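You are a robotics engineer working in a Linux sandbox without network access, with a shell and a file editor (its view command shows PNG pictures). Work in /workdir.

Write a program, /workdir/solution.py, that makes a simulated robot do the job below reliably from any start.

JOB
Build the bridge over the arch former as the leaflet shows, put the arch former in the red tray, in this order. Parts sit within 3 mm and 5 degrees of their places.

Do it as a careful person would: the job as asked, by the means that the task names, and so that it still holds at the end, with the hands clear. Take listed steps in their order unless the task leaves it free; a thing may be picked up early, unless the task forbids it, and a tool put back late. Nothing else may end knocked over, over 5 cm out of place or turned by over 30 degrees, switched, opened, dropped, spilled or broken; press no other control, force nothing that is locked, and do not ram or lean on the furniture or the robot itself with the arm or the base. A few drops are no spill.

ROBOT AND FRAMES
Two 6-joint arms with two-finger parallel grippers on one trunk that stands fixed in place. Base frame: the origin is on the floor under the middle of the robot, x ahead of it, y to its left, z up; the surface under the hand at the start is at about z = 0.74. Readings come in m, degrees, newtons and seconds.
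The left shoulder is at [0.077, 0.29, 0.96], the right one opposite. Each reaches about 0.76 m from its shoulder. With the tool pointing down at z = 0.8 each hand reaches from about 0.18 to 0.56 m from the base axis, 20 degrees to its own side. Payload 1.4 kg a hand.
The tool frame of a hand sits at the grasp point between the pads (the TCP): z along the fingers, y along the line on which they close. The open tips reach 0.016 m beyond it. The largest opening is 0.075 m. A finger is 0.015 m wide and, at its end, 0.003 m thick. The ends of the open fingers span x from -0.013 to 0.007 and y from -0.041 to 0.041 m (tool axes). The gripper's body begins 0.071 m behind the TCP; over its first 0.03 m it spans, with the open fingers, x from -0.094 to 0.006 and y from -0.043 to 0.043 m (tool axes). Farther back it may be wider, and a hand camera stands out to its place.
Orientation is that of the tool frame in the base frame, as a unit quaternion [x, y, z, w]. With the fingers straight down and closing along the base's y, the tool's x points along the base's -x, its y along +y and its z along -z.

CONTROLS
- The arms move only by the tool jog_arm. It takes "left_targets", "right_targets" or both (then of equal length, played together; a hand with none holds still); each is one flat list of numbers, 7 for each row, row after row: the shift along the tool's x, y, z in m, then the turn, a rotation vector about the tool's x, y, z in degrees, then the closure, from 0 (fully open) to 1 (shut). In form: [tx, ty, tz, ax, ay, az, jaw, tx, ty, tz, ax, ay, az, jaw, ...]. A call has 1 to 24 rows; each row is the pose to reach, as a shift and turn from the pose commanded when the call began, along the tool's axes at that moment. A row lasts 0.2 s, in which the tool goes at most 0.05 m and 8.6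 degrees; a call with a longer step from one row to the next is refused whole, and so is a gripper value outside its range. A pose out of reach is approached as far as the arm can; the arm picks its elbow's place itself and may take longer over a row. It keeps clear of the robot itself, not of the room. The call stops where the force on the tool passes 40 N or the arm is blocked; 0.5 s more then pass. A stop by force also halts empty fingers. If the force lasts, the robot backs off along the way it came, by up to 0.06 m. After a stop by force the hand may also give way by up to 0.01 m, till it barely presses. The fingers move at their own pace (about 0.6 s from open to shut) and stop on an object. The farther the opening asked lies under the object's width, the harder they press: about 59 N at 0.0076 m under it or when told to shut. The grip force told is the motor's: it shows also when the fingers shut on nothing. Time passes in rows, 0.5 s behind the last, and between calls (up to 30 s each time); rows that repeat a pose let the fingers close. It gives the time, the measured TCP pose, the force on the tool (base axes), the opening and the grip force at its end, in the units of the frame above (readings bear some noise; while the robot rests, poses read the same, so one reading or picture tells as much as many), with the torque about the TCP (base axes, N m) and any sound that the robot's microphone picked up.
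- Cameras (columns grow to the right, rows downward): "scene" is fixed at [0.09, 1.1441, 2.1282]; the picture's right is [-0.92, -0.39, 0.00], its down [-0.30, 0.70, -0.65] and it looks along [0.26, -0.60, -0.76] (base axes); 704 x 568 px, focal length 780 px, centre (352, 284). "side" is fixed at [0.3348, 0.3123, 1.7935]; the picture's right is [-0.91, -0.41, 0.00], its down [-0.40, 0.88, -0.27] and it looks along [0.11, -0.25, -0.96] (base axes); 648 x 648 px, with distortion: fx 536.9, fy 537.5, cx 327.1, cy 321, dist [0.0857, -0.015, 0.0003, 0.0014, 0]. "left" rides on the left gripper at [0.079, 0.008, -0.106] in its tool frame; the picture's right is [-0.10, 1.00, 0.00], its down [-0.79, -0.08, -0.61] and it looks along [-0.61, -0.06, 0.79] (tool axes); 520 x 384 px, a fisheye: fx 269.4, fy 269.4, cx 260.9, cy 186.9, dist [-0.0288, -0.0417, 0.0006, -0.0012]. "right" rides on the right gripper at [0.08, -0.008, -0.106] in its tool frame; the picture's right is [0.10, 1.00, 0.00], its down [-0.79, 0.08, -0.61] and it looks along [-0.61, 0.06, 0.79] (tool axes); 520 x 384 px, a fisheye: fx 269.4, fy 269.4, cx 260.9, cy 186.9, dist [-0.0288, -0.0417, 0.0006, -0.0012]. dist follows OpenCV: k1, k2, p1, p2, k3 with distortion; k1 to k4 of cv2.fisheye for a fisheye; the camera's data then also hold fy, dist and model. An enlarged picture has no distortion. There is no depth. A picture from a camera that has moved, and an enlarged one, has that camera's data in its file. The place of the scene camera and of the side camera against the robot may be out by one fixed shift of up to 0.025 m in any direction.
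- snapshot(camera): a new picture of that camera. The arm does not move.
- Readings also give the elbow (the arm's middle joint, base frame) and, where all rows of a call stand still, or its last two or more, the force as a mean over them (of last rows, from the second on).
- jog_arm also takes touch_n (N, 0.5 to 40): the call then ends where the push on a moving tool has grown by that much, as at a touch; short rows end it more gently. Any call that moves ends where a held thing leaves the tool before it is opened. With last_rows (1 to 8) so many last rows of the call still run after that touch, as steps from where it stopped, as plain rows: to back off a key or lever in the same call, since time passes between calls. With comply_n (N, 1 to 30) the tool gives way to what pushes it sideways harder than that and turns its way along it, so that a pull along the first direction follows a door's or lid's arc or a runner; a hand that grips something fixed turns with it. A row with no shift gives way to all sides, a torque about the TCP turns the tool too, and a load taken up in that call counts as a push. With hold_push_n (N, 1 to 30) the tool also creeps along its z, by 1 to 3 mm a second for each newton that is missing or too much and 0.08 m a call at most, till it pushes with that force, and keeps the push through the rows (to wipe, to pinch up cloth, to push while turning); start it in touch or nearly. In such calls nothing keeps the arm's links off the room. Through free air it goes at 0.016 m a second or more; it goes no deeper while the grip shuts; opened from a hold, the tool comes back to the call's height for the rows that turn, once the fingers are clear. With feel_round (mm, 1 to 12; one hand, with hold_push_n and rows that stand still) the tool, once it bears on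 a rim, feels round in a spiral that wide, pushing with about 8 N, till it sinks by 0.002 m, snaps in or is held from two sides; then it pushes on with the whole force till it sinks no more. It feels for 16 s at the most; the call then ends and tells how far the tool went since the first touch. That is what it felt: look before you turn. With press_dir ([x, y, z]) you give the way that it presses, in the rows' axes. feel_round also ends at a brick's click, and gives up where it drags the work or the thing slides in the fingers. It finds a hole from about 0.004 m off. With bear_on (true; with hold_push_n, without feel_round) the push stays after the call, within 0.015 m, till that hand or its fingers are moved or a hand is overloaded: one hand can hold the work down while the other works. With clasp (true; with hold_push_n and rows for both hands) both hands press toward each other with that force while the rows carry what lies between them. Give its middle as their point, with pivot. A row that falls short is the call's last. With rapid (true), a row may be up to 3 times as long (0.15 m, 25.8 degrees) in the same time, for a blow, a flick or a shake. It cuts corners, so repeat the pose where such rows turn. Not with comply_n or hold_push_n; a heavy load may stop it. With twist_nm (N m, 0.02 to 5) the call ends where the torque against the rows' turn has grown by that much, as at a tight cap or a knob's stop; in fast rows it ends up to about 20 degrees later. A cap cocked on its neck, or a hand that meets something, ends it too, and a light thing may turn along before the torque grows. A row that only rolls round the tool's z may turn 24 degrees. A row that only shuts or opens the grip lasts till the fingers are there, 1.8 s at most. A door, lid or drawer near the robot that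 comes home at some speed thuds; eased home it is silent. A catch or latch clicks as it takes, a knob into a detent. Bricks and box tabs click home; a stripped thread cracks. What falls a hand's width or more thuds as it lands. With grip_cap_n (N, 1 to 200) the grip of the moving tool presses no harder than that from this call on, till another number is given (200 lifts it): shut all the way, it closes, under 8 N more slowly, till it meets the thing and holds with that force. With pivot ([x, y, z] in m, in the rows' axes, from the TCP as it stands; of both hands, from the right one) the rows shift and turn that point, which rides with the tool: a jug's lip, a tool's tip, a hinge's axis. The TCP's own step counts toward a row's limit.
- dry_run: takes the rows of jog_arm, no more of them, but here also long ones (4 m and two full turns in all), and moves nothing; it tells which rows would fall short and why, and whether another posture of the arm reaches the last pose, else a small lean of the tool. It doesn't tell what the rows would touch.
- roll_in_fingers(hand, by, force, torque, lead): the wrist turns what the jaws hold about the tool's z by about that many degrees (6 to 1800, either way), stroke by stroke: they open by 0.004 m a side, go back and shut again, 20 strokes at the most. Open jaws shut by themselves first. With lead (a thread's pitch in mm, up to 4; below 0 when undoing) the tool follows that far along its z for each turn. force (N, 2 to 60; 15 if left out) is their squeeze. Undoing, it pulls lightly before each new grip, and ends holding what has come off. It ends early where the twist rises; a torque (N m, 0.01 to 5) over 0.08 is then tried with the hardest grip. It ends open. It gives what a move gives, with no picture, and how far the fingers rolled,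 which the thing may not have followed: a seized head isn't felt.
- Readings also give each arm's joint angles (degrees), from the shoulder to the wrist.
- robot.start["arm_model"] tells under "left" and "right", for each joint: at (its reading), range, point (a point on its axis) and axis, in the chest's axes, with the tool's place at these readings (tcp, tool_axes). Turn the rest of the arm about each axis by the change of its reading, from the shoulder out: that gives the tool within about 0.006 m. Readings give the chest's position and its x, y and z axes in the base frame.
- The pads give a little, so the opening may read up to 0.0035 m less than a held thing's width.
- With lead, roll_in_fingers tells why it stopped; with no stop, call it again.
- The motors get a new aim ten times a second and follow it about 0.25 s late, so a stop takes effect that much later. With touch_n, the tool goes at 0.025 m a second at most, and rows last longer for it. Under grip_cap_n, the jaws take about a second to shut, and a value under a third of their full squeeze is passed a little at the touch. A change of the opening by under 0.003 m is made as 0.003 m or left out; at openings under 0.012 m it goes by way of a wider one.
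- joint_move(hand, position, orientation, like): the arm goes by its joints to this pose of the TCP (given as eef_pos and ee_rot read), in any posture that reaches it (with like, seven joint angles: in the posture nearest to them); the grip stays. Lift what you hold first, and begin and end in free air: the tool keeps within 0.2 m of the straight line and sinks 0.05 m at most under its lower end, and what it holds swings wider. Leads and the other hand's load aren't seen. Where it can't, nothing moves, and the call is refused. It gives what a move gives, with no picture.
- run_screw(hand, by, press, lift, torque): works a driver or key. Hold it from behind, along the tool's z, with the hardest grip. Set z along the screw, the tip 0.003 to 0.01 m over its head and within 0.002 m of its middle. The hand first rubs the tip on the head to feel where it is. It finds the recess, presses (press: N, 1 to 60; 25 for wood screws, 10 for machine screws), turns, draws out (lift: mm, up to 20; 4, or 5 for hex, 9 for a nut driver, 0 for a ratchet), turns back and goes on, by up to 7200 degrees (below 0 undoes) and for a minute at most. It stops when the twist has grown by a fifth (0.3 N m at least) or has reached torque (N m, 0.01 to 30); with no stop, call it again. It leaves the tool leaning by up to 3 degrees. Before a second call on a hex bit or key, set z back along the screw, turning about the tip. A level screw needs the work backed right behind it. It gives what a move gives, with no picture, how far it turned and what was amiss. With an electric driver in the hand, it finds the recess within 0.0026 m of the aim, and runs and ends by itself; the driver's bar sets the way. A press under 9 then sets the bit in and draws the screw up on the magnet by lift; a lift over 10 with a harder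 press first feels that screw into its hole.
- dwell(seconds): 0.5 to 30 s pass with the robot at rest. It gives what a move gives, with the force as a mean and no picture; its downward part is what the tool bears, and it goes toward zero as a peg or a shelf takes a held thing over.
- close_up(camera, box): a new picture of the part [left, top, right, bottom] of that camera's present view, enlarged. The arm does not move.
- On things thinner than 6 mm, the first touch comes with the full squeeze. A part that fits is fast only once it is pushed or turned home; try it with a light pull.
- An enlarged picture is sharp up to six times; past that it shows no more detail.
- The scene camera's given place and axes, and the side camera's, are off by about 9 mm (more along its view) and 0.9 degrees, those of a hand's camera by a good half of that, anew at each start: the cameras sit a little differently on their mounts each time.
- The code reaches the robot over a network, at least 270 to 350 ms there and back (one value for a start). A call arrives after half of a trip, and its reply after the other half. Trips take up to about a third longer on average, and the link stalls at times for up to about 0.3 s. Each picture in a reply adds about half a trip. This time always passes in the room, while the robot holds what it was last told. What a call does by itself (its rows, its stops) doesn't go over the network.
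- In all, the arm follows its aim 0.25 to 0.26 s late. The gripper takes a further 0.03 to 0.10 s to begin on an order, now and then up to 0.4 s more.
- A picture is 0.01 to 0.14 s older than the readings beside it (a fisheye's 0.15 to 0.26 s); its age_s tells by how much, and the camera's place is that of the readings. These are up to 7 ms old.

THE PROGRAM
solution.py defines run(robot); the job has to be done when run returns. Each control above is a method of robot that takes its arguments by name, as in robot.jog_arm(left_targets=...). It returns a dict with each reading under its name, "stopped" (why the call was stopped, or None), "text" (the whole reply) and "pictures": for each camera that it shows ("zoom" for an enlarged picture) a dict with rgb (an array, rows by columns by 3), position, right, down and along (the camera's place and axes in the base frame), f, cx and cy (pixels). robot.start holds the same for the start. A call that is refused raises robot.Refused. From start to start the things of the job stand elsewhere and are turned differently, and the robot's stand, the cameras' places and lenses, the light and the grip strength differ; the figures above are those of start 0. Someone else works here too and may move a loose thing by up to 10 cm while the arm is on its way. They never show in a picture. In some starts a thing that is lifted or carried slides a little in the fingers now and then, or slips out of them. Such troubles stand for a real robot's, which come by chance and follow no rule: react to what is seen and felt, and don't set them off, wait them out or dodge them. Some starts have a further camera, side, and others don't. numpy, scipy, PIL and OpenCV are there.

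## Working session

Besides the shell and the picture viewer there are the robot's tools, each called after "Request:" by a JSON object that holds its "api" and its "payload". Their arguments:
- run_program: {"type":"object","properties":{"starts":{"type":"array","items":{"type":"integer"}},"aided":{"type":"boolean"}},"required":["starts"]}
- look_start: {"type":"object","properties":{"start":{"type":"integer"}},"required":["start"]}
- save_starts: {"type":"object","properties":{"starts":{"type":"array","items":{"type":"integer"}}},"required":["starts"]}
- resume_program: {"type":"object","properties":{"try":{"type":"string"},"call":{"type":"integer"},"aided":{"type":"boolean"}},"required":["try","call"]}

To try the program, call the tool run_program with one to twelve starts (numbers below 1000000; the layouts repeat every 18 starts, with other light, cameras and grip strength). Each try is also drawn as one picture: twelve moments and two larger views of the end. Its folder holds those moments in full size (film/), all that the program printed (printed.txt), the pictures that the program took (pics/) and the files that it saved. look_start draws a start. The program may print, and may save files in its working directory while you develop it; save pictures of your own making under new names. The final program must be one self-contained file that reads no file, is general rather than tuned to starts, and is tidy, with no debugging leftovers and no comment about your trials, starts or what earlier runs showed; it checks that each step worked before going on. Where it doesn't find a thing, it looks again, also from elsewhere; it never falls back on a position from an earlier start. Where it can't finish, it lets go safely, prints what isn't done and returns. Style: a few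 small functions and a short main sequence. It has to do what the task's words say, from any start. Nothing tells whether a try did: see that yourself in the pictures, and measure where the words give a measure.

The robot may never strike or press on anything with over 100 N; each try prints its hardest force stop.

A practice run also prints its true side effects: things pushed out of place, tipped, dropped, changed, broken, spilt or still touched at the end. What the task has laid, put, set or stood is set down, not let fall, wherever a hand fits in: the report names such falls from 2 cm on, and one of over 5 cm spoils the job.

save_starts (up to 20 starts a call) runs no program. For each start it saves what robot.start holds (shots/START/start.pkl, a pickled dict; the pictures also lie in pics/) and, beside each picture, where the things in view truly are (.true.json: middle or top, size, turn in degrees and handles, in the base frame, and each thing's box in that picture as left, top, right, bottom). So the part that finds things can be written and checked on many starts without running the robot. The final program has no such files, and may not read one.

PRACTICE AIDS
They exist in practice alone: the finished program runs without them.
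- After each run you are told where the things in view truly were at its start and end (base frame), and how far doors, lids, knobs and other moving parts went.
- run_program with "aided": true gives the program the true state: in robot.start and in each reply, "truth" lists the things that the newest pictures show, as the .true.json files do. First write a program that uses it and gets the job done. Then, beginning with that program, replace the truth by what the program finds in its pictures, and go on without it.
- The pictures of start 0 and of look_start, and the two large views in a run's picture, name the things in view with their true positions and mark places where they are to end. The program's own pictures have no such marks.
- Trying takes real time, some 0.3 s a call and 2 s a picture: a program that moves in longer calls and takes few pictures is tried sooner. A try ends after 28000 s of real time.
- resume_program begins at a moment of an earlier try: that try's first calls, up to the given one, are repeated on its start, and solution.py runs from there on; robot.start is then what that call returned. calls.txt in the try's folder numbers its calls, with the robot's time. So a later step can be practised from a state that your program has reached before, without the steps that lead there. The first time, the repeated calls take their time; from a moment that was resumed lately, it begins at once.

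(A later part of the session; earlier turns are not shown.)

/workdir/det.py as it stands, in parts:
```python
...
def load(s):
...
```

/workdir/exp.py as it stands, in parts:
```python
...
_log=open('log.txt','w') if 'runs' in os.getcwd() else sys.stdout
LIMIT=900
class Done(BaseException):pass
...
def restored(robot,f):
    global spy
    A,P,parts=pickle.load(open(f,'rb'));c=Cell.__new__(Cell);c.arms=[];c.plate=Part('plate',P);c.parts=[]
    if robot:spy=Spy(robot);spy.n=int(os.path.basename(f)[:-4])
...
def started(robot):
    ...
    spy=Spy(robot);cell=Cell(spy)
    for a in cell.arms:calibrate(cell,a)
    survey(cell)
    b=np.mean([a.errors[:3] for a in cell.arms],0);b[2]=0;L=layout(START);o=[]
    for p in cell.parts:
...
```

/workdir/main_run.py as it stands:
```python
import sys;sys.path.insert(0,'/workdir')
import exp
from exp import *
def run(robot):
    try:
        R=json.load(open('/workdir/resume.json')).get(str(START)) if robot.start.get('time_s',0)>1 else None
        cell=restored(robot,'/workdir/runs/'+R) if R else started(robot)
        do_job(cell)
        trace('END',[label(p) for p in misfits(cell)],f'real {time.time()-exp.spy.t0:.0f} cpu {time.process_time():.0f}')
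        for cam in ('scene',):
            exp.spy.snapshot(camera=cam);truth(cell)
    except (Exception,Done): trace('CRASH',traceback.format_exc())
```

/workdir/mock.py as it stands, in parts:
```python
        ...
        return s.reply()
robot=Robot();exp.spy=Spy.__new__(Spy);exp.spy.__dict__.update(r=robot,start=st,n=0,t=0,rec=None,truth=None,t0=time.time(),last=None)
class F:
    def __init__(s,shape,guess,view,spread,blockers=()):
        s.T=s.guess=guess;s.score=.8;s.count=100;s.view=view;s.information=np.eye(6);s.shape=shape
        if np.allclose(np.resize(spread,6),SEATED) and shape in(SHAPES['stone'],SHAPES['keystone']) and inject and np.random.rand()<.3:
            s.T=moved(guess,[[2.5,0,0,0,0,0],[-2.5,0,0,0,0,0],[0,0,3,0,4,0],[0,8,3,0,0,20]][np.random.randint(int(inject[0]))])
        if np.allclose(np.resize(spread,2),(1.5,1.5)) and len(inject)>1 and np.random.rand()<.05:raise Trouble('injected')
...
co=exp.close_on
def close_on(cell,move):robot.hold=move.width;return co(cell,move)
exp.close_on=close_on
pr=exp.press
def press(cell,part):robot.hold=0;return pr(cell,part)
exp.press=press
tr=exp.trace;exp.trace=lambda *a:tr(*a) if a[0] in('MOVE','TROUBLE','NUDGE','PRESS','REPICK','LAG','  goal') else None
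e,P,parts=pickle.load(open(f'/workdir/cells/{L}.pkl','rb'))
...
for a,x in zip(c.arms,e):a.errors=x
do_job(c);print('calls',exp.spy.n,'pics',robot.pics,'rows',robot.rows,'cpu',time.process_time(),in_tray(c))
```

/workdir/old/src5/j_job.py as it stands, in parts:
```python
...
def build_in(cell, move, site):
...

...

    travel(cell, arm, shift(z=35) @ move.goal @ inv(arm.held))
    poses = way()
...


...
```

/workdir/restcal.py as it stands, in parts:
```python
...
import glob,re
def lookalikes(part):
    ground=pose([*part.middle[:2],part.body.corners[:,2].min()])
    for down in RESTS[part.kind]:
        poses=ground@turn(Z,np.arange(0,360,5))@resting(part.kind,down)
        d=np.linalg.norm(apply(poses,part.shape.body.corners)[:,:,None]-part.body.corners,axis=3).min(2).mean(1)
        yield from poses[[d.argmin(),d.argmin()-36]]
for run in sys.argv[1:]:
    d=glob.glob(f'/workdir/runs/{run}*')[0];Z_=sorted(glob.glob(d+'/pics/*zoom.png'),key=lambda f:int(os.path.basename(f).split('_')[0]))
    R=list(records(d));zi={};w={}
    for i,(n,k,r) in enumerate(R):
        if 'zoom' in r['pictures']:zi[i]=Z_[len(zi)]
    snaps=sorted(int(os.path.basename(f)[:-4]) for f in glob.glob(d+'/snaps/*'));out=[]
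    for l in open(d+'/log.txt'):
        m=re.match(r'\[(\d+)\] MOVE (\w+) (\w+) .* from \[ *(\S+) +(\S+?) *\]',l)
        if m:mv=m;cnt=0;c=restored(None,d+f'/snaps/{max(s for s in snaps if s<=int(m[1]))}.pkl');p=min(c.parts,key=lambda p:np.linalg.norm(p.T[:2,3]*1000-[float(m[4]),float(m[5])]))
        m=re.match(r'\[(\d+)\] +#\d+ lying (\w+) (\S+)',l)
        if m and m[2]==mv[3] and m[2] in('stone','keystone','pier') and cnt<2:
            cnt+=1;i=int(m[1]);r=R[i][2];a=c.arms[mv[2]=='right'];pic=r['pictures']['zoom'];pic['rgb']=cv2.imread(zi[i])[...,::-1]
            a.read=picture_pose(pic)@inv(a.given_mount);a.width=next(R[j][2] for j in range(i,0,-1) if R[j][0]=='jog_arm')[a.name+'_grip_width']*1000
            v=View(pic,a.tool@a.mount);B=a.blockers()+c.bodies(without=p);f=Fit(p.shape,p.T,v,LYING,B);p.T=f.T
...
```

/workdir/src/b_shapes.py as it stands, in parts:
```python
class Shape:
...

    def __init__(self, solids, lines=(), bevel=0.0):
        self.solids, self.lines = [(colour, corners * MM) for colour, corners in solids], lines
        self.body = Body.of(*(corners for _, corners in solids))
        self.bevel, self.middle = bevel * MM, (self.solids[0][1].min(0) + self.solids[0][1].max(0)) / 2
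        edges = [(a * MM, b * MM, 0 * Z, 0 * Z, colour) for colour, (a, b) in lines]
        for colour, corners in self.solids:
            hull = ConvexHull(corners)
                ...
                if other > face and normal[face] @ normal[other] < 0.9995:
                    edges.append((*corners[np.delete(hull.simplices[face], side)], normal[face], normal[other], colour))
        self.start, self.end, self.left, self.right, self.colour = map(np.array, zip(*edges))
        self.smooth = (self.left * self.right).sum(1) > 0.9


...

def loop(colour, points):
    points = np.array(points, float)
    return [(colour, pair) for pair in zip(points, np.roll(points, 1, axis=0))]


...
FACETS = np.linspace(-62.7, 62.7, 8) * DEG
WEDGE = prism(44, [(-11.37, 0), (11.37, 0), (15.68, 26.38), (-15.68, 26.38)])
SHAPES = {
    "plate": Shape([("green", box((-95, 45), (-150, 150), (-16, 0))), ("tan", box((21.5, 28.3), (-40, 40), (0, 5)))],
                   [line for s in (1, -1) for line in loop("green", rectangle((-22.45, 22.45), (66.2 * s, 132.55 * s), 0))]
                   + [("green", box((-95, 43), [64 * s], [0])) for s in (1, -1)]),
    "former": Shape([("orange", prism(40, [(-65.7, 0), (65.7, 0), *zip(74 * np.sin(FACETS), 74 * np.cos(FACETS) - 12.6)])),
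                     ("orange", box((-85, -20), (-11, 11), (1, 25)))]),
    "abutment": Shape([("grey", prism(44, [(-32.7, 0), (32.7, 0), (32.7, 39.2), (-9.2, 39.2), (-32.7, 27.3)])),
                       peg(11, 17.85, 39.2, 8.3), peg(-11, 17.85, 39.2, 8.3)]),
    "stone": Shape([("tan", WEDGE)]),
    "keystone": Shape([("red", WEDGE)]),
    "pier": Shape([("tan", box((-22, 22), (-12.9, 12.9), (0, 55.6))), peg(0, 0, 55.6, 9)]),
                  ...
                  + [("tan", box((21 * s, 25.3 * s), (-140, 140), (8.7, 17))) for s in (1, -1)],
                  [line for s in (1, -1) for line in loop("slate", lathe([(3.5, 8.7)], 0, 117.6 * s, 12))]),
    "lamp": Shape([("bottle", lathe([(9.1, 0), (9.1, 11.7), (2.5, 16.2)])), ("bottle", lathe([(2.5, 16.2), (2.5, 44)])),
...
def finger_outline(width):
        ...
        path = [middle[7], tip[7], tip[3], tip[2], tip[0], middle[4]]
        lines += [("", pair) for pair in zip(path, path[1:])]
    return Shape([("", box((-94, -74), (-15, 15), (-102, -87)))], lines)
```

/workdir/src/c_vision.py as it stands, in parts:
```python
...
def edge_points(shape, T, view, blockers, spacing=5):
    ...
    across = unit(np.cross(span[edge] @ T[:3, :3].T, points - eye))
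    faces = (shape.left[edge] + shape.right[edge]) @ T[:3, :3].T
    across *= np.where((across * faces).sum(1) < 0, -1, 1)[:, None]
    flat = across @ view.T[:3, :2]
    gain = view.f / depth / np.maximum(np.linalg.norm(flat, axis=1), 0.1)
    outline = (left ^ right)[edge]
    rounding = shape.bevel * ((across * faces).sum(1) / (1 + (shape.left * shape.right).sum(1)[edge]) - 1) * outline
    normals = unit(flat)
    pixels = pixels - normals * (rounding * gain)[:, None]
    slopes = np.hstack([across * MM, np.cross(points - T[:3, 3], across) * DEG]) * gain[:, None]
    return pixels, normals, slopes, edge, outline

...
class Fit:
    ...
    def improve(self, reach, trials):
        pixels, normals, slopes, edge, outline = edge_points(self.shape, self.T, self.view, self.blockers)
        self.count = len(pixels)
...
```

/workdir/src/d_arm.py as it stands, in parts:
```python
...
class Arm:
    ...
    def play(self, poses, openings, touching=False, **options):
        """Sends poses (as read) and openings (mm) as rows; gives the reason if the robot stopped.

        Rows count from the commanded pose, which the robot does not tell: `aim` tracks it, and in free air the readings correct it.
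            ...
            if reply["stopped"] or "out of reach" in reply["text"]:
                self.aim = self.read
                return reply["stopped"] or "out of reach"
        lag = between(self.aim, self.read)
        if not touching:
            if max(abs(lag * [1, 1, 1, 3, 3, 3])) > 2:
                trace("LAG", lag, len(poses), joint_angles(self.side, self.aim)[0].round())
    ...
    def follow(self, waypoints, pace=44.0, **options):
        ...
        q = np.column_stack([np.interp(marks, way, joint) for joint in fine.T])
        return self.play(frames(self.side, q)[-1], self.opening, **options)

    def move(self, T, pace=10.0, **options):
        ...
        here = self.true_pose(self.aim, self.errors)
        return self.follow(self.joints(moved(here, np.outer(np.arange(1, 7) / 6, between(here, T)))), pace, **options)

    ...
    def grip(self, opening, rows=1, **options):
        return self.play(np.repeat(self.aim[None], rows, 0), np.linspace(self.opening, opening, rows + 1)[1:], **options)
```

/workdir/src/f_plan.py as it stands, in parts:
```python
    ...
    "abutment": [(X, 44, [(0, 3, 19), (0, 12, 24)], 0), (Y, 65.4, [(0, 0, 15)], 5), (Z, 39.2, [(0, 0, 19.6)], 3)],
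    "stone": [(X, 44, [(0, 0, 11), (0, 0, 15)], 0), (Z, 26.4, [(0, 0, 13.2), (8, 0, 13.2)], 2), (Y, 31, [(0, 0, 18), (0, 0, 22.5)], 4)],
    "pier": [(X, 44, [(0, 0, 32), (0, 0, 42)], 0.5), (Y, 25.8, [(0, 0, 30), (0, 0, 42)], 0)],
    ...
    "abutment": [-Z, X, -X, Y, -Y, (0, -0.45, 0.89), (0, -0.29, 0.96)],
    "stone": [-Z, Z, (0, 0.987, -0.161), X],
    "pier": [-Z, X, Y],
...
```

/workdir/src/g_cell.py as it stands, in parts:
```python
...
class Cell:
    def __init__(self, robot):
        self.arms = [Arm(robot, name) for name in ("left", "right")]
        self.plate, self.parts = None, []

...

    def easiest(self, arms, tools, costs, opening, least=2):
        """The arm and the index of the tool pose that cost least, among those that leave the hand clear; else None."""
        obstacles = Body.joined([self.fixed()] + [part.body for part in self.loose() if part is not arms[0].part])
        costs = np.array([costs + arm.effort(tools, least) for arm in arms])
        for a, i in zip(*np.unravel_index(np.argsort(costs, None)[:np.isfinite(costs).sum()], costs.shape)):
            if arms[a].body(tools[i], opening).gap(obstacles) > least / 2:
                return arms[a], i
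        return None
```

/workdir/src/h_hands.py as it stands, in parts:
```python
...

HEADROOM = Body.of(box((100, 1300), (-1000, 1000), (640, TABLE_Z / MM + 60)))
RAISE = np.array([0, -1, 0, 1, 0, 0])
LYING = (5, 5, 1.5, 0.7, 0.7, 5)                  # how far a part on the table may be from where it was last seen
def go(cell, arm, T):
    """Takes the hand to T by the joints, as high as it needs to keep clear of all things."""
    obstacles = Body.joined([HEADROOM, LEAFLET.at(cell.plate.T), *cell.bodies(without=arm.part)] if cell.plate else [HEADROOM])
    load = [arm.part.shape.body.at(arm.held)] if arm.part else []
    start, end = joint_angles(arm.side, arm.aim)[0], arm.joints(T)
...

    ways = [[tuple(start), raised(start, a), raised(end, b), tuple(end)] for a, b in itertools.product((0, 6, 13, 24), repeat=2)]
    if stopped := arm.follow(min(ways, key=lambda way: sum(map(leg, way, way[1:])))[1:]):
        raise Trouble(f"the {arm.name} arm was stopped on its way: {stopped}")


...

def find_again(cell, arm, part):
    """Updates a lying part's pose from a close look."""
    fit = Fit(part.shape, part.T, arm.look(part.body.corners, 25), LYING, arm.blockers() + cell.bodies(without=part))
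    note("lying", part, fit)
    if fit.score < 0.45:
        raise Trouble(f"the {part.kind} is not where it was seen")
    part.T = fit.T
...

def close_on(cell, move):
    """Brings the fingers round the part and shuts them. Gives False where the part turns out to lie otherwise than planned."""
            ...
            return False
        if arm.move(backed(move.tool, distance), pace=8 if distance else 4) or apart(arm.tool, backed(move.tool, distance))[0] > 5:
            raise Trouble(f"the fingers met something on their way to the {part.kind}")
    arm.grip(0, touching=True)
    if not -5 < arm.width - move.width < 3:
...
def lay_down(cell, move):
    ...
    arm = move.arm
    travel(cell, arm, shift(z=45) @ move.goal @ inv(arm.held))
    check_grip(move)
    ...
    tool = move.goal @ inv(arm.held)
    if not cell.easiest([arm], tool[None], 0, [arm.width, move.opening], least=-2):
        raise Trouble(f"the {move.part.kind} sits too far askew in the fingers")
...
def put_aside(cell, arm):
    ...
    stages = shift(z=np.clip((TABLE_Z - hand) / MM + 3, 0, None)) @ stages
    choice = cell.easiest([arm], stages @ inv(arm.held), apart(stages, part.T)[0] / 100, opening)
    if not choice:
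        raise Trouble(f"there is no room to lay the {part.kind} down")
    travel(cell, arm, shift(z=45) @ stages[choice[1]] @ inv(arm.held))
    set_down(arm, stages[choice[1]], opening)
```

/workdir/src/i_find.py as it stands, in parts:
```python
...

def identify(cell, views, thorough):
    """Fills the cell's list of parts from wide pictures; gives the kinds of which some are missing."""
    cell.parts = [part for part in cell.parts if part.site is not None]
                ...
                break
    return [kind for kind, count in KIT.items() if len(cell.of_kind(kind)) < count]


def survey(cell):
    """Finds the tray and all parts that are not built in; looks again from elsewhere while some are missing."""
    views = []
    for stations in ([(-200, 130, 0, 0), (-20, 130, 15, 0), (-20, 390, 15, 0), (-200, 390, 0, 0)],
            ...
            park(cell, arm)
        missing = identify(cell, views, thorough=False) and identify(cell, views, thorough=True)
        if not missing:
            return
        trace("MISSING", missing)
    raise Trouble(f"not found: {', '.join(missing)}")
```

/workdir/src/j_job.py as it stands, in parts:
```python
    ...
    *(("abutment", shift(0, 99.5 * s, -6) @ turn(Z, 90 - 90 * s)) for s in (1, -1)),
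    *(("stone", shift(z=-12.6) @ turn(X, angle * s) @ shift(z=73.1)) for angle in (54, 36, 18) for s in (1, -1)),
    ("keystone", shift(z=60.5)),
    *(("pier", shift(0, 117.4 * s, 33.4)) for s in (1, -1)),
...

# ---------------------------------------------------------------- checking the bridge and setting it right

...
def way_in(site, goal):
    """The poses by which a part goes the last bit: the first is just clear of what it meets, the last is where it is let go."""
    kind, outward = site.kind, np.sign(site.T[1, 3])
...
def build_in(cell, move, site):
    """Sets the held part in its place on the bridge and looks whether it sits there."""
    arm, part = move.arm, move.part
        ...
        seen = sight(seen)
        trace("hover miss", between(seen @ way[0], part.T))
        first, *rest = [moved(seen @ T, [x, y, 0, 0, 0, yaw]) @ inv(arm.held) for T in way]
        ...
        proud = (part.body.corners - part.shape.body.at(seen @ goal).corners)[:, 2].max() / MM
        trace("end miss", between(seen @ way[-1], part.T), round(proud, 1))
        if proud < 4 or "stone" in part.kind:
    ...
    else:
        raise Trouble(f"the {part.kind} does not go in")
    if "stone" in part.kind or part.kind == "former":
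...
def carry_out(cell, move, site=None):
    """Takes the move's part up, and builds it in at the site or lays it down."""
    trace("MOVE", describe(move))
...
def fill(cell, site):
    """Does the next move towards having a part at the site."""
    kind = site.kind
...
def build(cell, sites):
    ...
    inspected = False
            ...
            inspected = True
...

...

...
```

```bash
cd /workdir && cp -r src old/src_ctx6 && python3 - <<'E'
def sub(f,*pairs):
    s=open('src/'+f).read()
    for a,b in pairs:
        assert s.count(a)==1,(f,a,s.count(a));s=s.replace(a,b)
    open('src/'+f,'w').write(s)
sub('a_geom.py',("def __init__(self, solids, lines=(), bevel=0.0):","def __init__(self, solids, lines=()):"),
 ("self.bevel, self.middle = bevel * MM, (self","self.middle = (self"),
 ("edges = [(a * MM, b * MM, 0 * Z, 0 * Z, colour) for colour, (a, b) in lines]\n        for colour, corners in self.solids:","edges = [(a * MM, b * MM, 0 * Z, 0 * Z) for a, b in lines]\n        for _, corners in self.solids:"),
 ("normal[face], normal[other], colour))","normal[face], normal[other]))"),
 ("self.start, self.end, self.left, self.right, self.colour = map","self.start, self.end, self.left, self.right = map"))
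sub('b_shapes.py',("""def loop(colour, points):
    points = np.array(points, float)
    return [(colour, pair) for pair in zip(points, np.roll(points, 1, axis=0))]""","""def loop(points):
    return list(zip(points, np.roll(points, 1, axis=0)))"""),
 ("[(-11.37, 0), (11.37, 0), (15.68, 26.38), (-15.68, 26.38)]","[(-11.25, 0), (11.25, 0), (15.65, 25.8), (-15.65, 25.8)]"),
 ('loop("green", rectangle','loop(rectangle'),('[("green", box((-95, 43), [64 * s], [0])) for','[box((-95, 43), [64 * s], [0]) for'),
 ('loop("slate", lathe','loop(lathe'),('lines += [("", pair) for pair in zip(path, path[1:])]','lines += zip(path, path[1:])'))
sub('c_vision.py',("""    faces = (shape.left[edge] + shape.right[edge]) @ T[:3, :3].T
    across *= np.where((across * faces).sum(1) < 0, -1, 1)[:, None]
""",""),("""    outline = (left ^ right)[edge]
    rounding = shape.bevel * ((across * faces).sum(1) / (1 + (shape.left * shape.right).sum(1)[edge]) - 1) * outline
    normals = unit(flat)
    pixels = pixels - normals * (rounding * gain)[:, None]
""",""),("return pixels, normals, slopes, edge, outline","return pixels, unit(flat), slopes"),
 ("pixels, normals, slopes, edge, outline = edge_points","pixels, normals, slopes = edge_points"))
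sub('d_arm.py',('''        """Sends poses (as read) and openings (mm) as rows; gives the reason if the robot stopped.
''','''        """Sends poses (as read) and openings (mm) as rows.
'''),("""                self.aim = self.read
                return reply["stopped"] or "out of reach"
""","""                self.aim = self.read
                if "left the tool" in reply["text"]:
                    self.part = None
                raise Trouble(f"the {self.name} arm did not get there: {reply['stopped'] or 'out of reach'}")
"""),("return self.play(frames(self.side, q)[-1], self.opening, **options)","self.play(frames(self.side, q)[-1], self.opening, **options)"),
 ("return self.follow(self.joints(moved(here","self.follow(self.joints(moved(here"),("return self.play(np.repeat(self.aim","self.play(np.repeat(self.aim"))
sub('f_plan.py',("(Z, 26.4, [(0, 0, 13.2), (8, 0, 13.2)], 2), (Y, 31, [(0, 0, 18), (0, 0, 22.5)], 4)","(Z, 26, [(0, 0, 13), (8, 0, 13)], 2), (Y, 31, [(0, 0, 18), (0, 0, 22)], 4)"),
 ("(0, 0.987, -0.161)","(0, 0.986, -0.168)"))
sub('g_cell.py',("""        self.arms = [Arm(robot, name) for name in ("left", "right")]
""","""        self.robot, self.arms = robot, [Arm(robot, name) for name in ("left", "right")]
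"""),('''    def easiest(self, arms, tools, costs, opening, least=2):
        """The arm and the index of the tool pose that cost least, among those that leave the hand clear; else None."""
        obstacles = Body.joined([self.fixed()] + [part.body for part in self.loose() if part is not arms[0].part])
''','''    def easiest(self, arms, tools, costs, opening, part, least=2, bulk=0):
        """The arm and the index of the tool pose that cost least, among those that leave the hand clear of all but the part.

        The hand behind the fingers needs `bulk` mm more. Gives None where there is no such pose.
        """
        obstacles = Body.joined([self.fixed(without=part)] + [other.body for other in self.loose() if other is not part])
'''),("""            if arms[a].body(tools[i], opening).gap(obstacles) > least / 2:
""","""            gaps = obstacles.gaps(arms[a].body(tools[i], opening))
            if min(gaps.min(), gaps[6 * np.size(opening):].min() - bulk) > least / 2:
"""))
sub('h_hands.py',("HEADROOM = Body.of(box((100, 1300), (-1000, 1000), (640, TABLE_Z / MM + 60)))\n",""),
('''    """Takes the hand to T by the joints, as high as it needs to keep clear of all things."""
    obstacles = Body.joined([HEADROOM, LEAFLET.at(cell.plate.T), *cell.bodies(without=arm.part)] if cell.plate else [HEADROOM])
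''','''    """Takes the hand to T by the joints, as high as it needs to keep clear of all things; a load stays low, lest it fall far."""
    floor = TABLE.at(shift(z=6 if arm.part else 60))
    obstacles = Body.joined([floor, LEAFLET.at(cell.plate.T), *cell.bodies(without=arm.part)] if cell.plate else [floor])
'''),('''    ways = [[tuple(start), raised(start, a), raised(end, b), tuple(end)] for a, b in itertools.product((0, 6, 13, 24), repeat=2)]
    if stopped := arm.follow(min(ways, key=lambda way: sum(map(leg, way, way[1:])))[1:]):
        raise Trouble(f"the {arm.name} arm was stopped on its way: {stopped}")
''','''    ways = [[tuple(start), raised(start, a), raised(end, b), tuple(end)] for a, b in itertools.product((0, 3, 7, 13, 24), repeat=2)]
    arm.follow(min(ways, key=lambda way: sum(map(leg, way, way[1:])))[1:])
'''),('''def find_again(cell, arm, part):
    """Updates a lying part's pose from a close look."""
    fit = Fit(part.shape, part.T, arm.look(part.body.corners, 25), LYING, arm.blockers() + cell.bodies(without=part))
    note("lying", part, fit)
    if fit.score < 0.45:
''','''def lookalikes(part):
    """For each way that a part can lie, the poses that are most like its present one."""
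    ground = pose([*part.middle[:2], part.body.corners[:, 2].min()])
    for down in RESTS[part.kind]:
        poses = ground @ turn(Z, np.arange(0, 360, 5)) @ resting(part.kind, down)
        distances = np.linalg.norm(apply(poses, part.shape.body.corners)[:, :, None] - part.body.corners, axis=3)
        yield from poses[distances.min(2).mean(1).argmin() - np.array([0, 36])]


def find_again(cell, arm, part):
    """Updates a lying part's pose from a close look, which also shows whether it lies on another face than was thought."""
    view, blockers = arm.look(part.body.corners, 25), arm.blockers() + cell.bodies(without=part)
    fit = Fit(part.shape, part.T, view, LYING, blockers)
    if fit.score < 0.7 and part in cell.loose():
        other = max((Fit(part.shape, T, view, LYING, blockers) for T in lookalikes(part)), key=lambda other: other.score)
        fit = other if other.score > max(fit.score + 0.1, 0.58) else fit
    note("lying", part, fit)
    if fit.score < (0.33 if part.kind == "tray" else 0.45):
'''),("def close_on(cell, move):","def close_on(cell, move, force=200):"),
('''        if arm.move(backed(move.tool, distance), pace=8 if distance else 4) or apart(arm.tool, backed(move.tool, distance))[0] > 5:
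''','''        arm.move(backed(move.tool, distance), pace=8 if distance else 4)
        if apart(arm.tool, backed(move.tool, distance))[0] > 5:
'''),("arm.grip(0, touching=True)","arm.grip(0, touching=True, grip_cap_n=force)"),
("    travel(cell, arm, shift(z=45) @ move.goal @ inv(arm.held))","    travel(cell, arm, shift(z=35) @ move.goal @ inv(arm.held))"),
("[arm.width, move.opening], least=-2)","[arm.width, move.opening], move.part, least=-2)"),
("apart(stages, part.T)[0] / 100, opening)","apart(stages, part.T)[0] / 100, opening, part)"),
("shift(z=45) @ stages[choice[1]]","shift(z=35) @ stages[choice[1]]"))
sub('i_find.py',('''def identify(cell, views, thorough):''','''def missing(cell):
    return [kind for kind, count in KIT.items() if len(cell.of_kind(kind)) < count]


def identify(cell, views, thorough):'''),("; gives the kinds of which some are missing.","."),
("    return [kind for kind, count in KIT.items() if len(cell.of_kind(kind)) < count]\n\n\ndef survey","\n\ndef survey"),
('''        missing = identify(cell, views, thorough=False) and identify(cell, views, thorough=True)
        if not missing:
            return
        trace("MISSING", missing)
    raise Trouble(f"not found: {', '.join(missing)}")''','''        for thorough in (False, True):
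            identify(cell, views, thorough)
            if not missing(cell):
                return
        trace("MISSING", missing(cell))
    raise Trouble(f"not found: {', '.join(missing(cell))}")'''))
s=open('src/j_job.py').read()
head=s[:s.index("# ---------------------------------------------------------------- checking the bridge")]
head=head.replace("shift(z=73.1)","shift(z=73.2)").replace('("keystone", shift(z=60.5))','("keystone", shift(z=60.6))')
open('src/j_job.py','w').write(head.rstrip()+'\n')
E
cat > src/k_check.py <<'E'


# ---------------------------------------------------------------- checking the bridge and setting it right

SEATED = (2, 1, 0.7, 0.7, 0.7, 1)                 # how far a part that went in well may be from its place


def surroundings(cell, site):
    return apply(cell.place(site), np.vstack([box((-45, 45), (-55, 55), (-20, 20)) * MM, SHAPES[site.kind].body.corners]))


def sight_bridge(cell, arm, view, without=None):
    """The step from where the bridge is mapped to where this arm sees it from here."""
    others = [part.body for part in cell.parts if part.site is None or part is without]
    fit = best_fit(cell.bridge(without), cell.plate.T, view, (2, 0.5), arm.blockers() + others)
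    note("bridge", cell.plate, fit)
    if fit.score < (0.35 if apart(fit.T, cell.plate.T)[0] < 7 else 0.5):
        raise Trouble("the bridge does not show where it stood")
    if fit.count > 150 and fit.score > 0.5:
        arm.learn_landmark(cell.plate.T, fit)
    before, view.T = view.T, arm.tool @ arm.mount
    return view.T @ inv(before) @ fit.T @ inv(cell.plate.T)


def miss(cell, part):
    """How far a built part's middle lies from its place, and how the part is turned."""
    middle = pose(part.shape.middle)
    return between(cell.place(part.site) @ middle, part.T @ middle) * [1, 1, 1, 1, 1, part.kind != "lamp"]


def seated(cell, part):
    """Whether a part bears on what it should. The stones and the former can still slide across the bridge."""
    limits = {"former": (99, 3, 3, 3, 3, 4), "stone": (99, 2.3, 2, 4.5, 3.5, 4), "keystone": (99, 2.3, 2, 4.5, 3.5, 4),
              "abutment": (2.5, 2.5, 2, 2.5, 2.5, 3)}.get(part.kind, (3, 3, 3.5, 4, 4, 4))
    return (abs(miss(cell, part)) < limits).all()


def misfits(cell):
    return [part for part in cell.built() if not seated(cell, part) or "stone" in part.kind and abs(miss(cell, part)[0]) > 2]


def review(cell, arm, parts, doubted=None):
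    """Measures where built parts sit, and gives those that should show there and do not."""
    view = arm.look(np.vstack([surroundings(cell, part.site) for part in parts]))
    seen, unseen = sight_bridge(cell, arm, view, without=doubted), []
    for part in parts:
        place, blockers = cell.place(part.site), [body.at(seen) for body in cell.bodies(without=part)]
        guess = part.T if seated(cell, part) else place
        fit = best_fit(part.shape, seen @ guess, view, SEATED, arm.blockers() + blockers, (1, 3, 8))
        note("built", part, fit)
        if fit.score < 0.45 or fit.count < 40:
            unseen += [part] * (fit.count >= 40 or part is doubted)
            continue
        part.T = inv(seen) @ fit.T
        trace("SITS", label(part), miss(cell, part), round(fit.score, 2), fit.count, seated(cell, part))
        if seated(cell, part):
            free = (1, 1, 0, 0, 0, 1) if part.kind == "former" else ("stone" in part.kind, 0, 0, 0, 0, 0)
            part.T = moved(place, miss(cell, part) * free)
    truth(cell)
    return unseen


def look_closer(cell, part):
    """Measures a built part from other sides; forgets it where it does not show from any."""
    arm = cell.arms[0 if part.middle[1] > 0 else 1]
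    for lean, yaw in ((30, 0), (15, 50), (50, 20)):
        look_over(cell, arm, part.middle / MM, lean, yaw, distance=210)
        if not review(cell, arm, [part], part):
            return
    trace("LOST", label(part))
    cell.parts.remove(part)


def check_work(cell, arm, part):
    """Measures a part that the hand has just left, and the stones beside it."""
    near = [other for other in cell.built() if "stone" in other.kind and 0 < np.linalg.norm(other.middle - part.middle) < 40 * MM]
    if part in review(cell, arm, [part] + near, part):
        look_closer(cell, part)


def inspect(cell):
    """Measures all that is built, each half with the arm on its side."""
    for arm in cell.arms:
        parts = [part for part in cell.built() if part.site.T[1, 3] * arm.side >= 0]
        if parts:
            look_over(cell, arm, apply(cell.plate.T, np.array([0, 55 * arm.side, 60]) * MM) / MM, 25, 15, distance=250)
            for part in review(cell, arm, parts):
                trace("UNSEEN", label(part))
                look_closer(cell, part)


def push(cell, part, point, direction):
    """Pushes a stone to its place with the shut fingertips, at a point of it (mm); tells whether a hand could get at it."""
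    place, tips = cell.place(part.site), Body.joined(fingers(0))
    stone, run_up = part.shape.body.at(place), 5 - miss(cell, part)[:3] @ direction

    def setback(T):
        """How far the tool at T has to stay back for the fingers just to touch the stone in its place."""
        return next((d for d in np.arange(0, 25, 0.25) if tips.at(moved(T, -d * direction)).gap(stone) > 0), 99)

    leans, yaws = np.mgrid[0:91:10, -90:91:30].reshape(2, -1)
    tools = pose(apply(place, np.array(point) * MM)) @ turn(Y, -leans) @ turn(Z, yaws) @ DOWN @ shift(z=-16)
    setbacks = np.array([setback(T) for T in tools])
    tools = moved(tools, -np.outer(setbacks, direction))
    choice = cell.easiest(cell.arms, tools, np.where(setbacks < 25, setbacks / 3 + abs(yaws) / 90, np.inf), 0, part, bulk=6)
    if not choice:
        return False
    arm, end = choice[0], tools[choice[1]]
    trace("PUSH", label(part), miss(cell, part), direction, arm.name, leans[choice[1]], yaws[choice[1]], setbacks[choice[1]])
    ready, arm.opening = moved(end, -run_up * direction), 0
    travel(cell, arm, ready @ shift(z=-35))
    arm.move(sight_bridge(cell, arm, arm.look(surroundings(cell, part.site))) @ ready, pace=5)
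    seen = sight_bridge(cell, arm, arm.look(surroundings(cell, part.site)), without=part)
    arm.settle(seen @ end, abs(direction))
    arm.move(seen @ ready, pace=4)
    arm.move(seen @ ready @ shift(z=-35), pace=6)
    arm.grip(OPEN)
    check_work(cell, arm, part)
    return True


def set_right(cell, part):
    """Measures a part that seems out of place once more, and tries the gentlest remedy; the last is to take it up anew."""
    part.touch_ups += 1
    look_closer(cell, part)
    if part not in misfits(cell):
        return
    off = miss(cell, part)
    distance, angle = np.linalg.norm(off.reshape(2, 3), axis=1)
    if "stone" in part.kind and seated(cell, part):
        if push(cell, part, *(((-22, 0, 11), X) if off[0] < 0 else ((22, 0, 18), -X))) or distance < 2.8:
            return
    elif "stone" in part.kind and distance < 7 and angle < 12 and part.touch_ups < 3:
        if push(cell, part, (0, 0, 25.8), -cell.place(part.site)[:3, 2]):
            return
    bears = any(other.body.gap(part.body) < 3 for other in cell.built() if other.site.rank > part.site.rank)
    if not bears and cell.of_kind("former")[0] in cell.built():
        trace("REPICK", label(part))
        part.site = None


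def touch_up(cell):
    """Sets right, the worst first, what is out of place on the bridge."""
    while wrong := [part for part in misfits(cell) if part.touch_ups < 5]:
        keep(cell)
        set_right(cell, max(wrong, key=lambda part: np.linalg.norm(miss(cell, part)[:3])))
E
cat > src/l_build.py <<'E'


# ---------------------------------------------------------------- building

SEARCH = [(0, 0, 0), (0, 0, 0), (2, 0, 0), (-2, 0, 0), (0, 2, 0), (0, -2, 0), (0, 0, 0.9), (0, 0, -0.9)]     # x, y, yaw


def way_in(site, goal):
    """The poses by which a part goes the last bit: the first is just clear of what it meets, the last is where it is let go."""
    kind, outward, tilt = site.kind, np.sign(site.T[1, 3]), np.degrees(np.arcsin(abs(goal[2, 0])))
    if kind == "abutment":       # the near inner corner dips into the pocket and slides up against its walls; then the rest follows
        corner = apply(goal, np.array([-22 * outward, -32.7, 0]) * MM)
        steep = pivoted(goal, corner, Y, min(0, tilt - 5))
        dipped = pivoted(steep, corner, X, 3.5 * outward)
        return [shift(x, y * outward, z) @ T for x, y, z, T in ((2.2, 2.2, 10, dipped), (2.2, 2.2, 1.5, dipped), (-3, -3, 1.5, dipped),
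                                                                (-3, -2, 0.5, steep), (-1.5, -0.5, -1, goal))]
    if "stone" in kind:          # a tipped stone kicks back as it falls flat; a sloping one leans on the steeper face that bears it
        x, y = 0.6 + min(0.16 * tilt, 3), outward * (36 - np.degrees(np.arccos(site.T[2, 2]))) / 30
        return [shift(x, 0, 6 if outward else 8) @ goal, shift(x, y, 1) @ goal]
    if kind == "former":         # it must not come down on the stop strip
        return [shift(-1.5, 0, 8) @ goal, shift(-1, 0, 0) @ goal]
    return [shift(z=14 if kind == "lamp" else 12) @ goal, shift(z=-2) @ goal]


def sight_load(cell, move, site, known=None):
    """Measures the held part in the fingers, and sights the bridge unless the deck hides it."""
    arm, part = move.arm, move.part
    check_grip(move)
    view = arm.look(np.vstack([part.body.corners, surroundings(cell, site)]), 20)
    seen = known if known is not None and part.kind == "deck" else sight_bridge(cell, arm, view)
    check_hold(cell, move, view)
    return seen


def choose_goal(cell, move, site):
    """The pose for letting go that suits best how the part sits in the fingers."""
    arm, (goals, costs) = move.arm, goals_for(site.kind, cell.place(site))
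    room = np.array([arm.room(np.array(way_in(site, goal)) @ inv(arm.held)).min() for goal in goals])
    costs = np.where(apart(goals, move.goal)[1] < 30, costs + 10 * np.clip(1 - room, 0, None), np.inf)
    choice = cell.easiest([arm], goals @ inv(arm.held), costs, [move.width, move.opening], move.part, least=0.4)
    if not choice:
        raise Trouble(f"the {site.kind} sits too far askew in the fingers")
    trace("  goal", between(cell.place(site), goals[choice[1]]), room[choice[1]])
    return goals[choice[1]]


def insert(cell, move, site, goal, seen):
    """Brings the held part home; where it stays proud, it is tried again a little to the side."""
    arm, part, way = move.arm, move.part, way_in(site, goal)
    for x, y, yaw in SEARCH:
        arm.move(seen @ way[0] @ inv(arm.held), pace=6)
        seen = sight_load(cell, move, site, seen)
        trace("hover miss", between(seen @ way[0], part.T))
        first, *rest = [moved(seen @ T, [x, y, 0, 0, 0, yaw]) @ inv(arm.held) for T in way]
        arm.settle(first)
        for T in rest:
            arm.move(T, pace=2.5, touching=True)
            trace("  lag", between(arm.aim, arm.read))
        seen = sight_load(cell, move, site, seen)
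        proud = (part.body.corners - part.shape.body.at(seen @ goal).corners)[:, 2].max() / MM
        trace("end miss", between(seen @ way[-1], part.T), round(proud, 1))
        if "stone" in part.kind or proud < (6 if part.kind == "deck" else 4):
            break
    else:
        raise Trouble(f"the {part.kind} does not go in")
    axes = np.array([part.kind in ("stone", "keystone", "former"), part.kind == "former", 0])
    off = between(part.T, seen @ way[-1])[:3] * axes
    if np.linalg.norm(off) > 0.5:
        arm.aim = arm.read
        arm.settle(moved(arm.tool, off), axes)


def build_in(cell, move, site):
    """Sets the held part in its place on the bridge and looks whether it sits there."""
    arm, part = move.arm, move.part
    beside = shift(-70, 0, 30) if part.kind == "deck" else shift(z=35)
    travel(cell, arm, beside @ move.goal @ inv(arm.held))
    seen = sight_load(cell, move, site)
    try:
        insert(cell, move, site, choose_goal(cell, move, site), seen)
        let_go(arm, move.opening)
    finally:
        if not arm.part:         # set down, or slipped out above its place
            part.site, part.T = site, cell.place(site)
    check_work(cell, arm, part)


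def carry_out(cell, move, site=None):
    """Takes the move's part up, and builds it in at the site or lays it down."""
    trace("MOVE", describe(move))
    move.arm.failed.append(move.tool)
    if close_on(cell, move):
        move.arm.move(shift(z=30) @ move.arm.tool, pace=6)
        check_grip(move)
        if move.last and site is not None:
            build_in(cell, move, site)
        else:
            lay_down(cell, move)
    move.arm.failed.pop()


def fill(cell, site):
    """Does the next move towards having a part at the site."""
    kind = site.kind
    place = SHAPES[kind].body.at(cell.place(site))
    there = sorted((part for part in cell.loose() if part.body.gap(place) < 0), key=lambda part: -part.middle[2])
    aside = [part for part in there[:1] if part.kind != kind] or [part for part in cell.loose() if walled_in(cell, part)]
    if aside:
        carry_out(cell, plan_aside(cell, aside[0]))
    else:
        parts = there[:1] or [part for part in cell.loose() if part.kind == kind]
        carry_out(cell, plan(cell, parts, *goals_for(kind, cell.place(site))), site)


def empty_sites(cell, sites):
    return [site for site in sites if not any(part.site is site for part in cell.parts)]


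def build(cell, sites):
    """Fills the sites in their order, and looks over the whole at the end."""
    inspected = False
    for _ in range(50):
        touch_up(cell)
        if missing(cell):
            survey(cell)
        keep(cell)
        if empty := empty_sites(cell, sites):
            fill(cell, empty[0])
        elif inspected:
            return
        else:
            inspect(cell)
            inspected = True
    raise Trouble("the building makes no headway")


# ---------------------------------------------------------------- taking the former away

DRAW = (0, 3, 6, 9, 12, 16, 20, 25, 30, 36, 44, 68)       # mm out from under the arch, step by step


def draw_out(cell):
    """Slides the former out by its handle.

    The grip is so light that it stays flat on the plate, and the camera keeps it midway between the stones.
    """
    former = cell.of_kind("former")[0]
    keep(cell)
    if former.site is None:
        return
    place, (x, y, *_) = cell.place(former.site), miss(cell, former)
    planner = Planner(cell.arms, cell.fixed(without=former), cell.loose())
    move = planner.first_move([former], place @ shift([-DRAW[-1]]), np.zeros(1), np.zeros((0, 4, 4)))
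    if not move:
        raise Trouble("no grasp draws the former out")
    trace("MOVE", describe(move), move.grasp[:3, 3] / MM)
    arm, former.touch_ups = move.arm, former.touch_ups + 1
    if not close_on(cell, move, force=2 + 3 * former.touch_ups):
        raise Trouble("the former's handle is not where it was seen")
    try:
        for out in [out for out in DRAW if out > -x - 3]:
            view = arm.look(surroundings(cell, former.site))
            seen = sight_bridge(cell, arm, view, without=former)
            check_hold(cell, move, view)
            trace("DRAW", between(seen @ place, former.T), between(arm.aim, arm.read)[:3])
            truth(cell)
            step = between(former.T, seen @ place @ shift(min(x, -out), y / 2)) * [1, 0.8, 0, 0, 0, 0.5]
            arm.move(moved(former.T, step) @ inv(former.T) @ arm.true_pose(arm.aim, arm.errors), pace=4, touching=True)
    finally:
        let_go(arm, move.opening)
    find_again(cell, arm, former)
    if miss(cell, former)[0] > -55:
        raise Trouble("the former has not come out")
    former.site = None


def check_bridge(cell):
    """Makes sure that the bridge stands without the former."""
    inspect(cell)
    for part in cell.built():
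        part.touch_ups = 0
    touch_up(cell)


def in_tray(cell):
    former, tray = cell.of_kind("former")[0], cell.of_kind("tray")[0]
    corners = apply(inv(tray.T), former.body.corners) / MM
    return (abs(corners[:, :2]) < [94, 79]).all() and corners[:, 2].min() < 10


def put_away(cell):
    """Lays the former in the tray, and looks from above whether it lies there."""
    former, tray = cell.of_kind("former")[0], cell.of_kind("tray")[0]
    inside = turn(Z, np.arange(0, 360, 10)) @ shift(16, 0, 4)
    spare = (np.array([91, 76]) - abs(apply(inside, former.shape.body.corners)[..., :2]).max(1) / MM).min(1)
    for _ in range(8):
        keep(cell)
        if not in_tray(cell):
            carry_out(cell, plan(cell, [former], tray.T @ inside[spare > 4], 0.4 * np.clip(10 - spare[spare > 4], 0, None)))
            continue
        arm = cell.arms[0 if tray.middle[1] > 0 else 1]
        look_over(cell, arm, tray.middle / MM, 15, distance=280)
        for part in (tray, former):
            find_again(cell, arm, part)
        if in_tray(cell):
            return
    raise Trouble("the former does not get into the tray")
E
cat > src/m_main.py <<'E'


# ---------------------------------------------------------------- the job

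def free_hands(cell):
    """Lifts both hands, lays down what they hold and opens them."""
    for arm in cell.arms:
        with contextlib.suppress(Trouble):
            arm.move(backed(arm.tool, 30), pace=6)
        if arm.part and arm.width > 2:
            put_aside(cell, arm)
        arm.part = None
        arm.grip(OPEN)


def get_bearings(cell):
    for arm in cell.arms:
        calibrate(cell, arm)
    survey(cell)


def persevere(cell, step):
    """Does a step; after trouble it frees the hands, finds everything anew and goes on."""
    for attempt in range(8):
        try:
            if attempt:
                free_hands(cell)
            if attempt and step is not get_bearings:
                inspect(cell)
                survey(cell)
            return step(cell)
        except (Trouble, cell.robot.Refused) as trouble:
            trace("TROUBLE", trouble)
            last = trouble
    raise Trouble(last)


STEPS = {
    "finding the parts": get_bearings,
    "building the arch": functools.partial(build, sites=SITES[:-4]),
    "setting piers, deck and lamp": functools.partial(build, sites=SITES),
    "drawing the former out": draw_out,
    "checking the bridge": check_bridge,
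    "putting the former in the tray": put_away,
}


def do_job(cell, first=0):
    for done, step in list(enumerate(STEPS.values()))[first:]:
        try:
            trace("STEP", done)
            persevere(cell, step)
        except Trouble as trouble:
            print(f"Not done: {', '.join(list(STEPS)[done:])}. The trouble: {trouble}.")
            break
    else:
        wrong = [part.kind for part in misfits(cell) + empty_sites(cell, SITES[1:])]
        print(f"Not in place: {', '.join(wrong)}." if wrong else "The bridge stands and the former lies in the tray.")
    with contextlib.suppress(Trouble, cell.robot.Refused):
        free_hands(cell)
        for arm in cell.arms:
            park(cell, arm)
E
sed -i '1i import contextlib' src/a_geom.py && sed -i '1{h;d};2{G}' src/a_geom.py && head -5 src/a_geom.py
python3 - <<'E'
s=open('/workdir/exp.py').read()
s=s.replace("LIMIT=900","LIMIT=1100").replace("c=Cell.__new__(Cell);c.arms=[]","c=Cell.__new__(Cell);c.robot=robot;c.arms=[]")
s=s.replace("""    for a in cell.arms:calibrate(cell,a)
    survey(cell)
""","""    persevere(cell,get_bearings)
""")
open('/workdir/exp.py','w').write(s)
open('/workdir/main_run.py','w').write('''import sys;sys.path.insert(0,'/workdir')
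import exp
from exp import *
def run(robot):
    try:
        R=json.load(open('/workdir/resume.json')).get(str(START)) if robot.start.get('time_s',0)>1 else None
        cell=restored(robot,'/workdir/runs/'+R['snap']) if R else started(robot)
        if R:exec(R.get('code',''),exp.__dict__,dict(cell=cell))
        do_job(cell,R['step'] if R else 1)
        trace('END',[label(p) for p in misfits(cell)],f'real {time.time()-exp.spy.t0:.0f} cpu {time.process_time():.0f}')
        for cam in ('scene',):
            exp.spy.snapshot(camera=cam);truth(cell)
    except (Exception,Done): trace('CRASH',traceback.format_exc())
''')
s=open('/workdir/mock.py').read()
s=s.replace("def close_on(cell,move):robot.hold=move.width;return co(cell,move)","def close_on(cell,move,**k):robot.hold=move.width;return co(cell,move,**k)")
s=s.replace("pr=exp.press\ndef press(cell,part):robot.hold=0;return pr(cell,part)\nexp.press=press","pr=exp.push\ndef push(*a):robot.hold=0;r=pr(*a);r or print('NO PUSH',label(a[1]),a[3]);return r\nexp.push=push")
s=s.replace("'NUDGE','PRESS'","'PUSH','STEP'").replace("do_job(c)","do_job(c,1)").replace("r=robot,start=st,","r=robot,Refused=robot.Refused,start=st,")
s=s.replace("        if np.allclose(np.resize(spread,6),SEATED) and shape in(SHAPES['stone'],SHAPES['keystone']) and inject and np.random.rand()<.3:\n            s.T=moved(guess,[[2.5,0,0,0,0,0],[-2.5,0,0,0,0,0],[0,0,3,0,4,0],[0,8,3,0,0,20]][np.random.randint(int(inject[0]))])","        if np.allclose(np.resize(spread,6),SEATED) and shape in(SHAPES['stone'],SHAPES['keystone']) and inject and np.random.rand()<.3:\n            s.T=moved(guess,[[2.5,0,0,0,0,0],[-2.5,0,0,0,0,0],[0,0,3,0,4,0],[0,8,3,0,0,20]][np.random.randint(int(inject[0]))])")
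open('/workdir/mock.py','w').write(s)
E
export OMP_NUM_THREADS=1 OPENBLAS_NUM_THREADS=1; time python3 mock.py 1 | cut -c1-150 | grep -v goal
```

```text
import collections
import contextlib
import functools
import itertools

[4] STEP 1Traceback (most recent call last):
  File "<stdin>", line 6, in <module>
  File "<stdin>", line 4, in sub
AssertionError: ('a_geom.py', 'def __init__(self, solids, lines=(), bevel=0.0):', 0)
Traceback (most recent call last):
  File "/workdir/src/m_main.py", line 31, in persevere
    return step(cell)
  File "/workdir/src/l_build.py", line 124, in build
    if missing(cell):
       ^^^^^^^
NameError: name 'missing' is not defined

During handling of the above exception, another exception occurred:

Traceback (most recent call last):
  File "/workdir/mock.py", line 46, in <module>
    do_job(c,1);print('calls',exp.spy.n,'pics',robot.pics,'rows',robot.rows,'cpu',time.process_time(),in_tray(c))
    ~~~~~~^^^^^
  File "/workdir/src/m_main.py", line 52, in do_job
    persevere(cell, step)
    ~~~~~~~~~^^^^^^^^^^^^
  File "/workdir/src/m_main.py", line 32, in persevere
    except (Trouble, cell.robot.Refused) as trouble:
                     ^^^^^^^^^^
AttributeError: 'Cell' object has no attribute 'robot'

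real	0m0.425s
user	0m0.310s
sys	0m0.065s
```

```bash
cd /workdir && ls -t /tmp/bash_jobs.*/ | head -3; d=$(ls -td /tmp/bash_jobs.*/* | sed -n 2p); ls -la $d; grep -l "class Shape" src/*
```

```text
d01bc72dd1a5
total 336
drwxr-xr-x 11 agent agent  4096 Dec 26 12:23 .
drwxr-xr-x 22 root  root   4096 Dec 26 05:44 ..
-rw-r--r--  1 agent agent    35 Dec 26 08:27 .gitignore
drwxr-xr-x  2 agent agent  4096 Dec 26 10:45 __pycache__
drwxr-xr-x  2 agent agent  4096 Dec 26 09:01 cells
-rw-r--r--  1 agent agent  1264 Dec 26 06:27 col1.py
-rw-r--r--  1 agent agent  2546 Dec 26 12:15 deckcal.py
-rw-r--r--  1 agent agent  1139 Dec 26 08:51 det.py
-rw-r--r--  1 agent agent  1250 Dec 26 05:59 dev0.py
-rw-r--r--  1 agent agent  1670 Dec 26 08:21 e1.py
-rw-r--r--  1 agent agent  2175 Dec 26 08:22 e2.py
-rw-r--r--  1 agent agent   544 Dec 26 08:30 e3.py
-rw-r--r--  1 agent agent  6967 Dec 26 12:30 exp.py
-rwxr-xr-x  1 agent agent   267 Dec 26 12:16 f.sh
-rw-r--r--  1 agent agent  1048 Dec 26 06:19 fing1.py
-rw-r--r--  1 agent agent  2943 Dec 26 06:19 fing2.py
-rw-r--r--  1 agent agent   414 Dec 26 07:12 fits.py
-rw-r--r--  1 agent agent  1377 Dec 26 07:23 k3.py
-rw-r--r--  1 agent agent 73215 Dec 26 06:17 kcal.pkl
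-rw-r--r--  1 agent agent  1242 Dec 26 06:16 kcal.py
-rw-r--r--  1 agent agent  2117 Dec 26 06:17 kcal2.py
-rw-r--r--  1 agent agent  1975 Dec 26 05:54 kin0.py
-rw-r--r--  1 agent agent  1572 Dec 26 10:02 lagfit.py
-rw-r--r--  1 agent agent   722 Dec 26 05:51 lay.py
-rwxr-xr-x  1 agent agent   181 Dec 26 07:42 lg.sh
-rw-r--r--  1 agent agent  1232 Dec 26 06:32 lib.py
-rw-r--r--  1 agent agent   666 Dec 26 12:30 main_run.py
-rw-r--r--  1 agent agent  2062 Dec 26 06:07 meas1.py
-rw-r--r--  1 agent agent  2055 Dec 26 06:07 meas2.py
-rw-r--r--  1 agent agent  1381 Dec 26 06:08 meas3.py
-rw-r--r--  1 agent agent  1563 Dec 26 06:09 meas4.py
-rw-r--r--  1 agent agent  3022 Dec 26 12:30 mock.py
-rw-r--r--  1 agent agent   662 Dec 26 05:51 mont.py
drwxr-xr-x  4 agent agent  4096 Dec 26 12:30 old
drwxr-xr-x  2 agent agent  4096 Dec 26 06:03 pics
-rw-r--r--  1 agent agent  2132 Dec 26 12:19 pullcal.py
-rw-r--r--  1 agent agent  1072 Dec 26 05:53 q1.py
-rw-r--r--  1 agent agent   782 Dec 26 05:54 q2.py
-rw-r--r--  1 agent agent  1677 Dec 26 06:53 q3.py
-rw-r--r--  1 agent agent  1941 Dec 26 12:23 restcal.py
-rw-r--r--  1 agent agent   251 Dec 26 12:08 resume.json
drwxr-xr-x 85 agent agent  4096 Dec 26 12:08 runs
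-rw-r--r--  1 agent agent   157 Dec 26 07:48 seeded_run.py
-rw-r--r--  1 agent agent   601 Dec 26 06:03 sheet.py
drwxr-xr-x 20 agent agent  4096 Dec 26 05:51 shots
-rw-r--r--  1 agent agent   895 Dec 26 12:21 slips.py
-rw-r--r--  1 agent agent  2037 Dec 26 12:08 solution.py
drwxr-xr-x  2 agent agent  4096 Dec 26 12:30 src
drwxr-xr-x  3 agent agent  4096 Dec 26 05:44 start0
-rw-r--r--  1 agent agent  1730 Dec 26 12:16 stats.py
-rw-r--r--  1 agent agent   816 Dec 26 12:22 stats2.py
-rw-r--r--  1 agent agent  1052 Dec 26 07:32 survey_collect.py
-rw-r--r--  1 agent agent  1549 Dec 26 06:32 t1.py
-rw-r--r--  1 agent agent   792 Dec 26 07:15 t2.py
-rw-r--r--  1 agent agent   782 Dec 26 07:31 t3.py
-rw-r--r--  1 agent agent  1747 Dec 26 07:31 t4.py
-rw-r--r--  1 agent agent  1718 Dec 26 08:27 t5.py
-rw-r--r--  1 agent agent   406 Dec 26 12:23 tr.py
-rw-r--r--  1 agent agent  2219 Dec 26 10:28 v0.py
-rw-r--r--  1 agent agent   601 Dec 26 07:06 v1.py
drwxr-xr-x  2 agent agent  4096 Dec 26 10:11 views
-rw-r--r--  1 agent agent  6543 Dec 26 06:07 vis0.py
-rw-r--r--  1 agent agent  2037 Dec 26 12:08 x_pull.py
src/b_shapes.py
```

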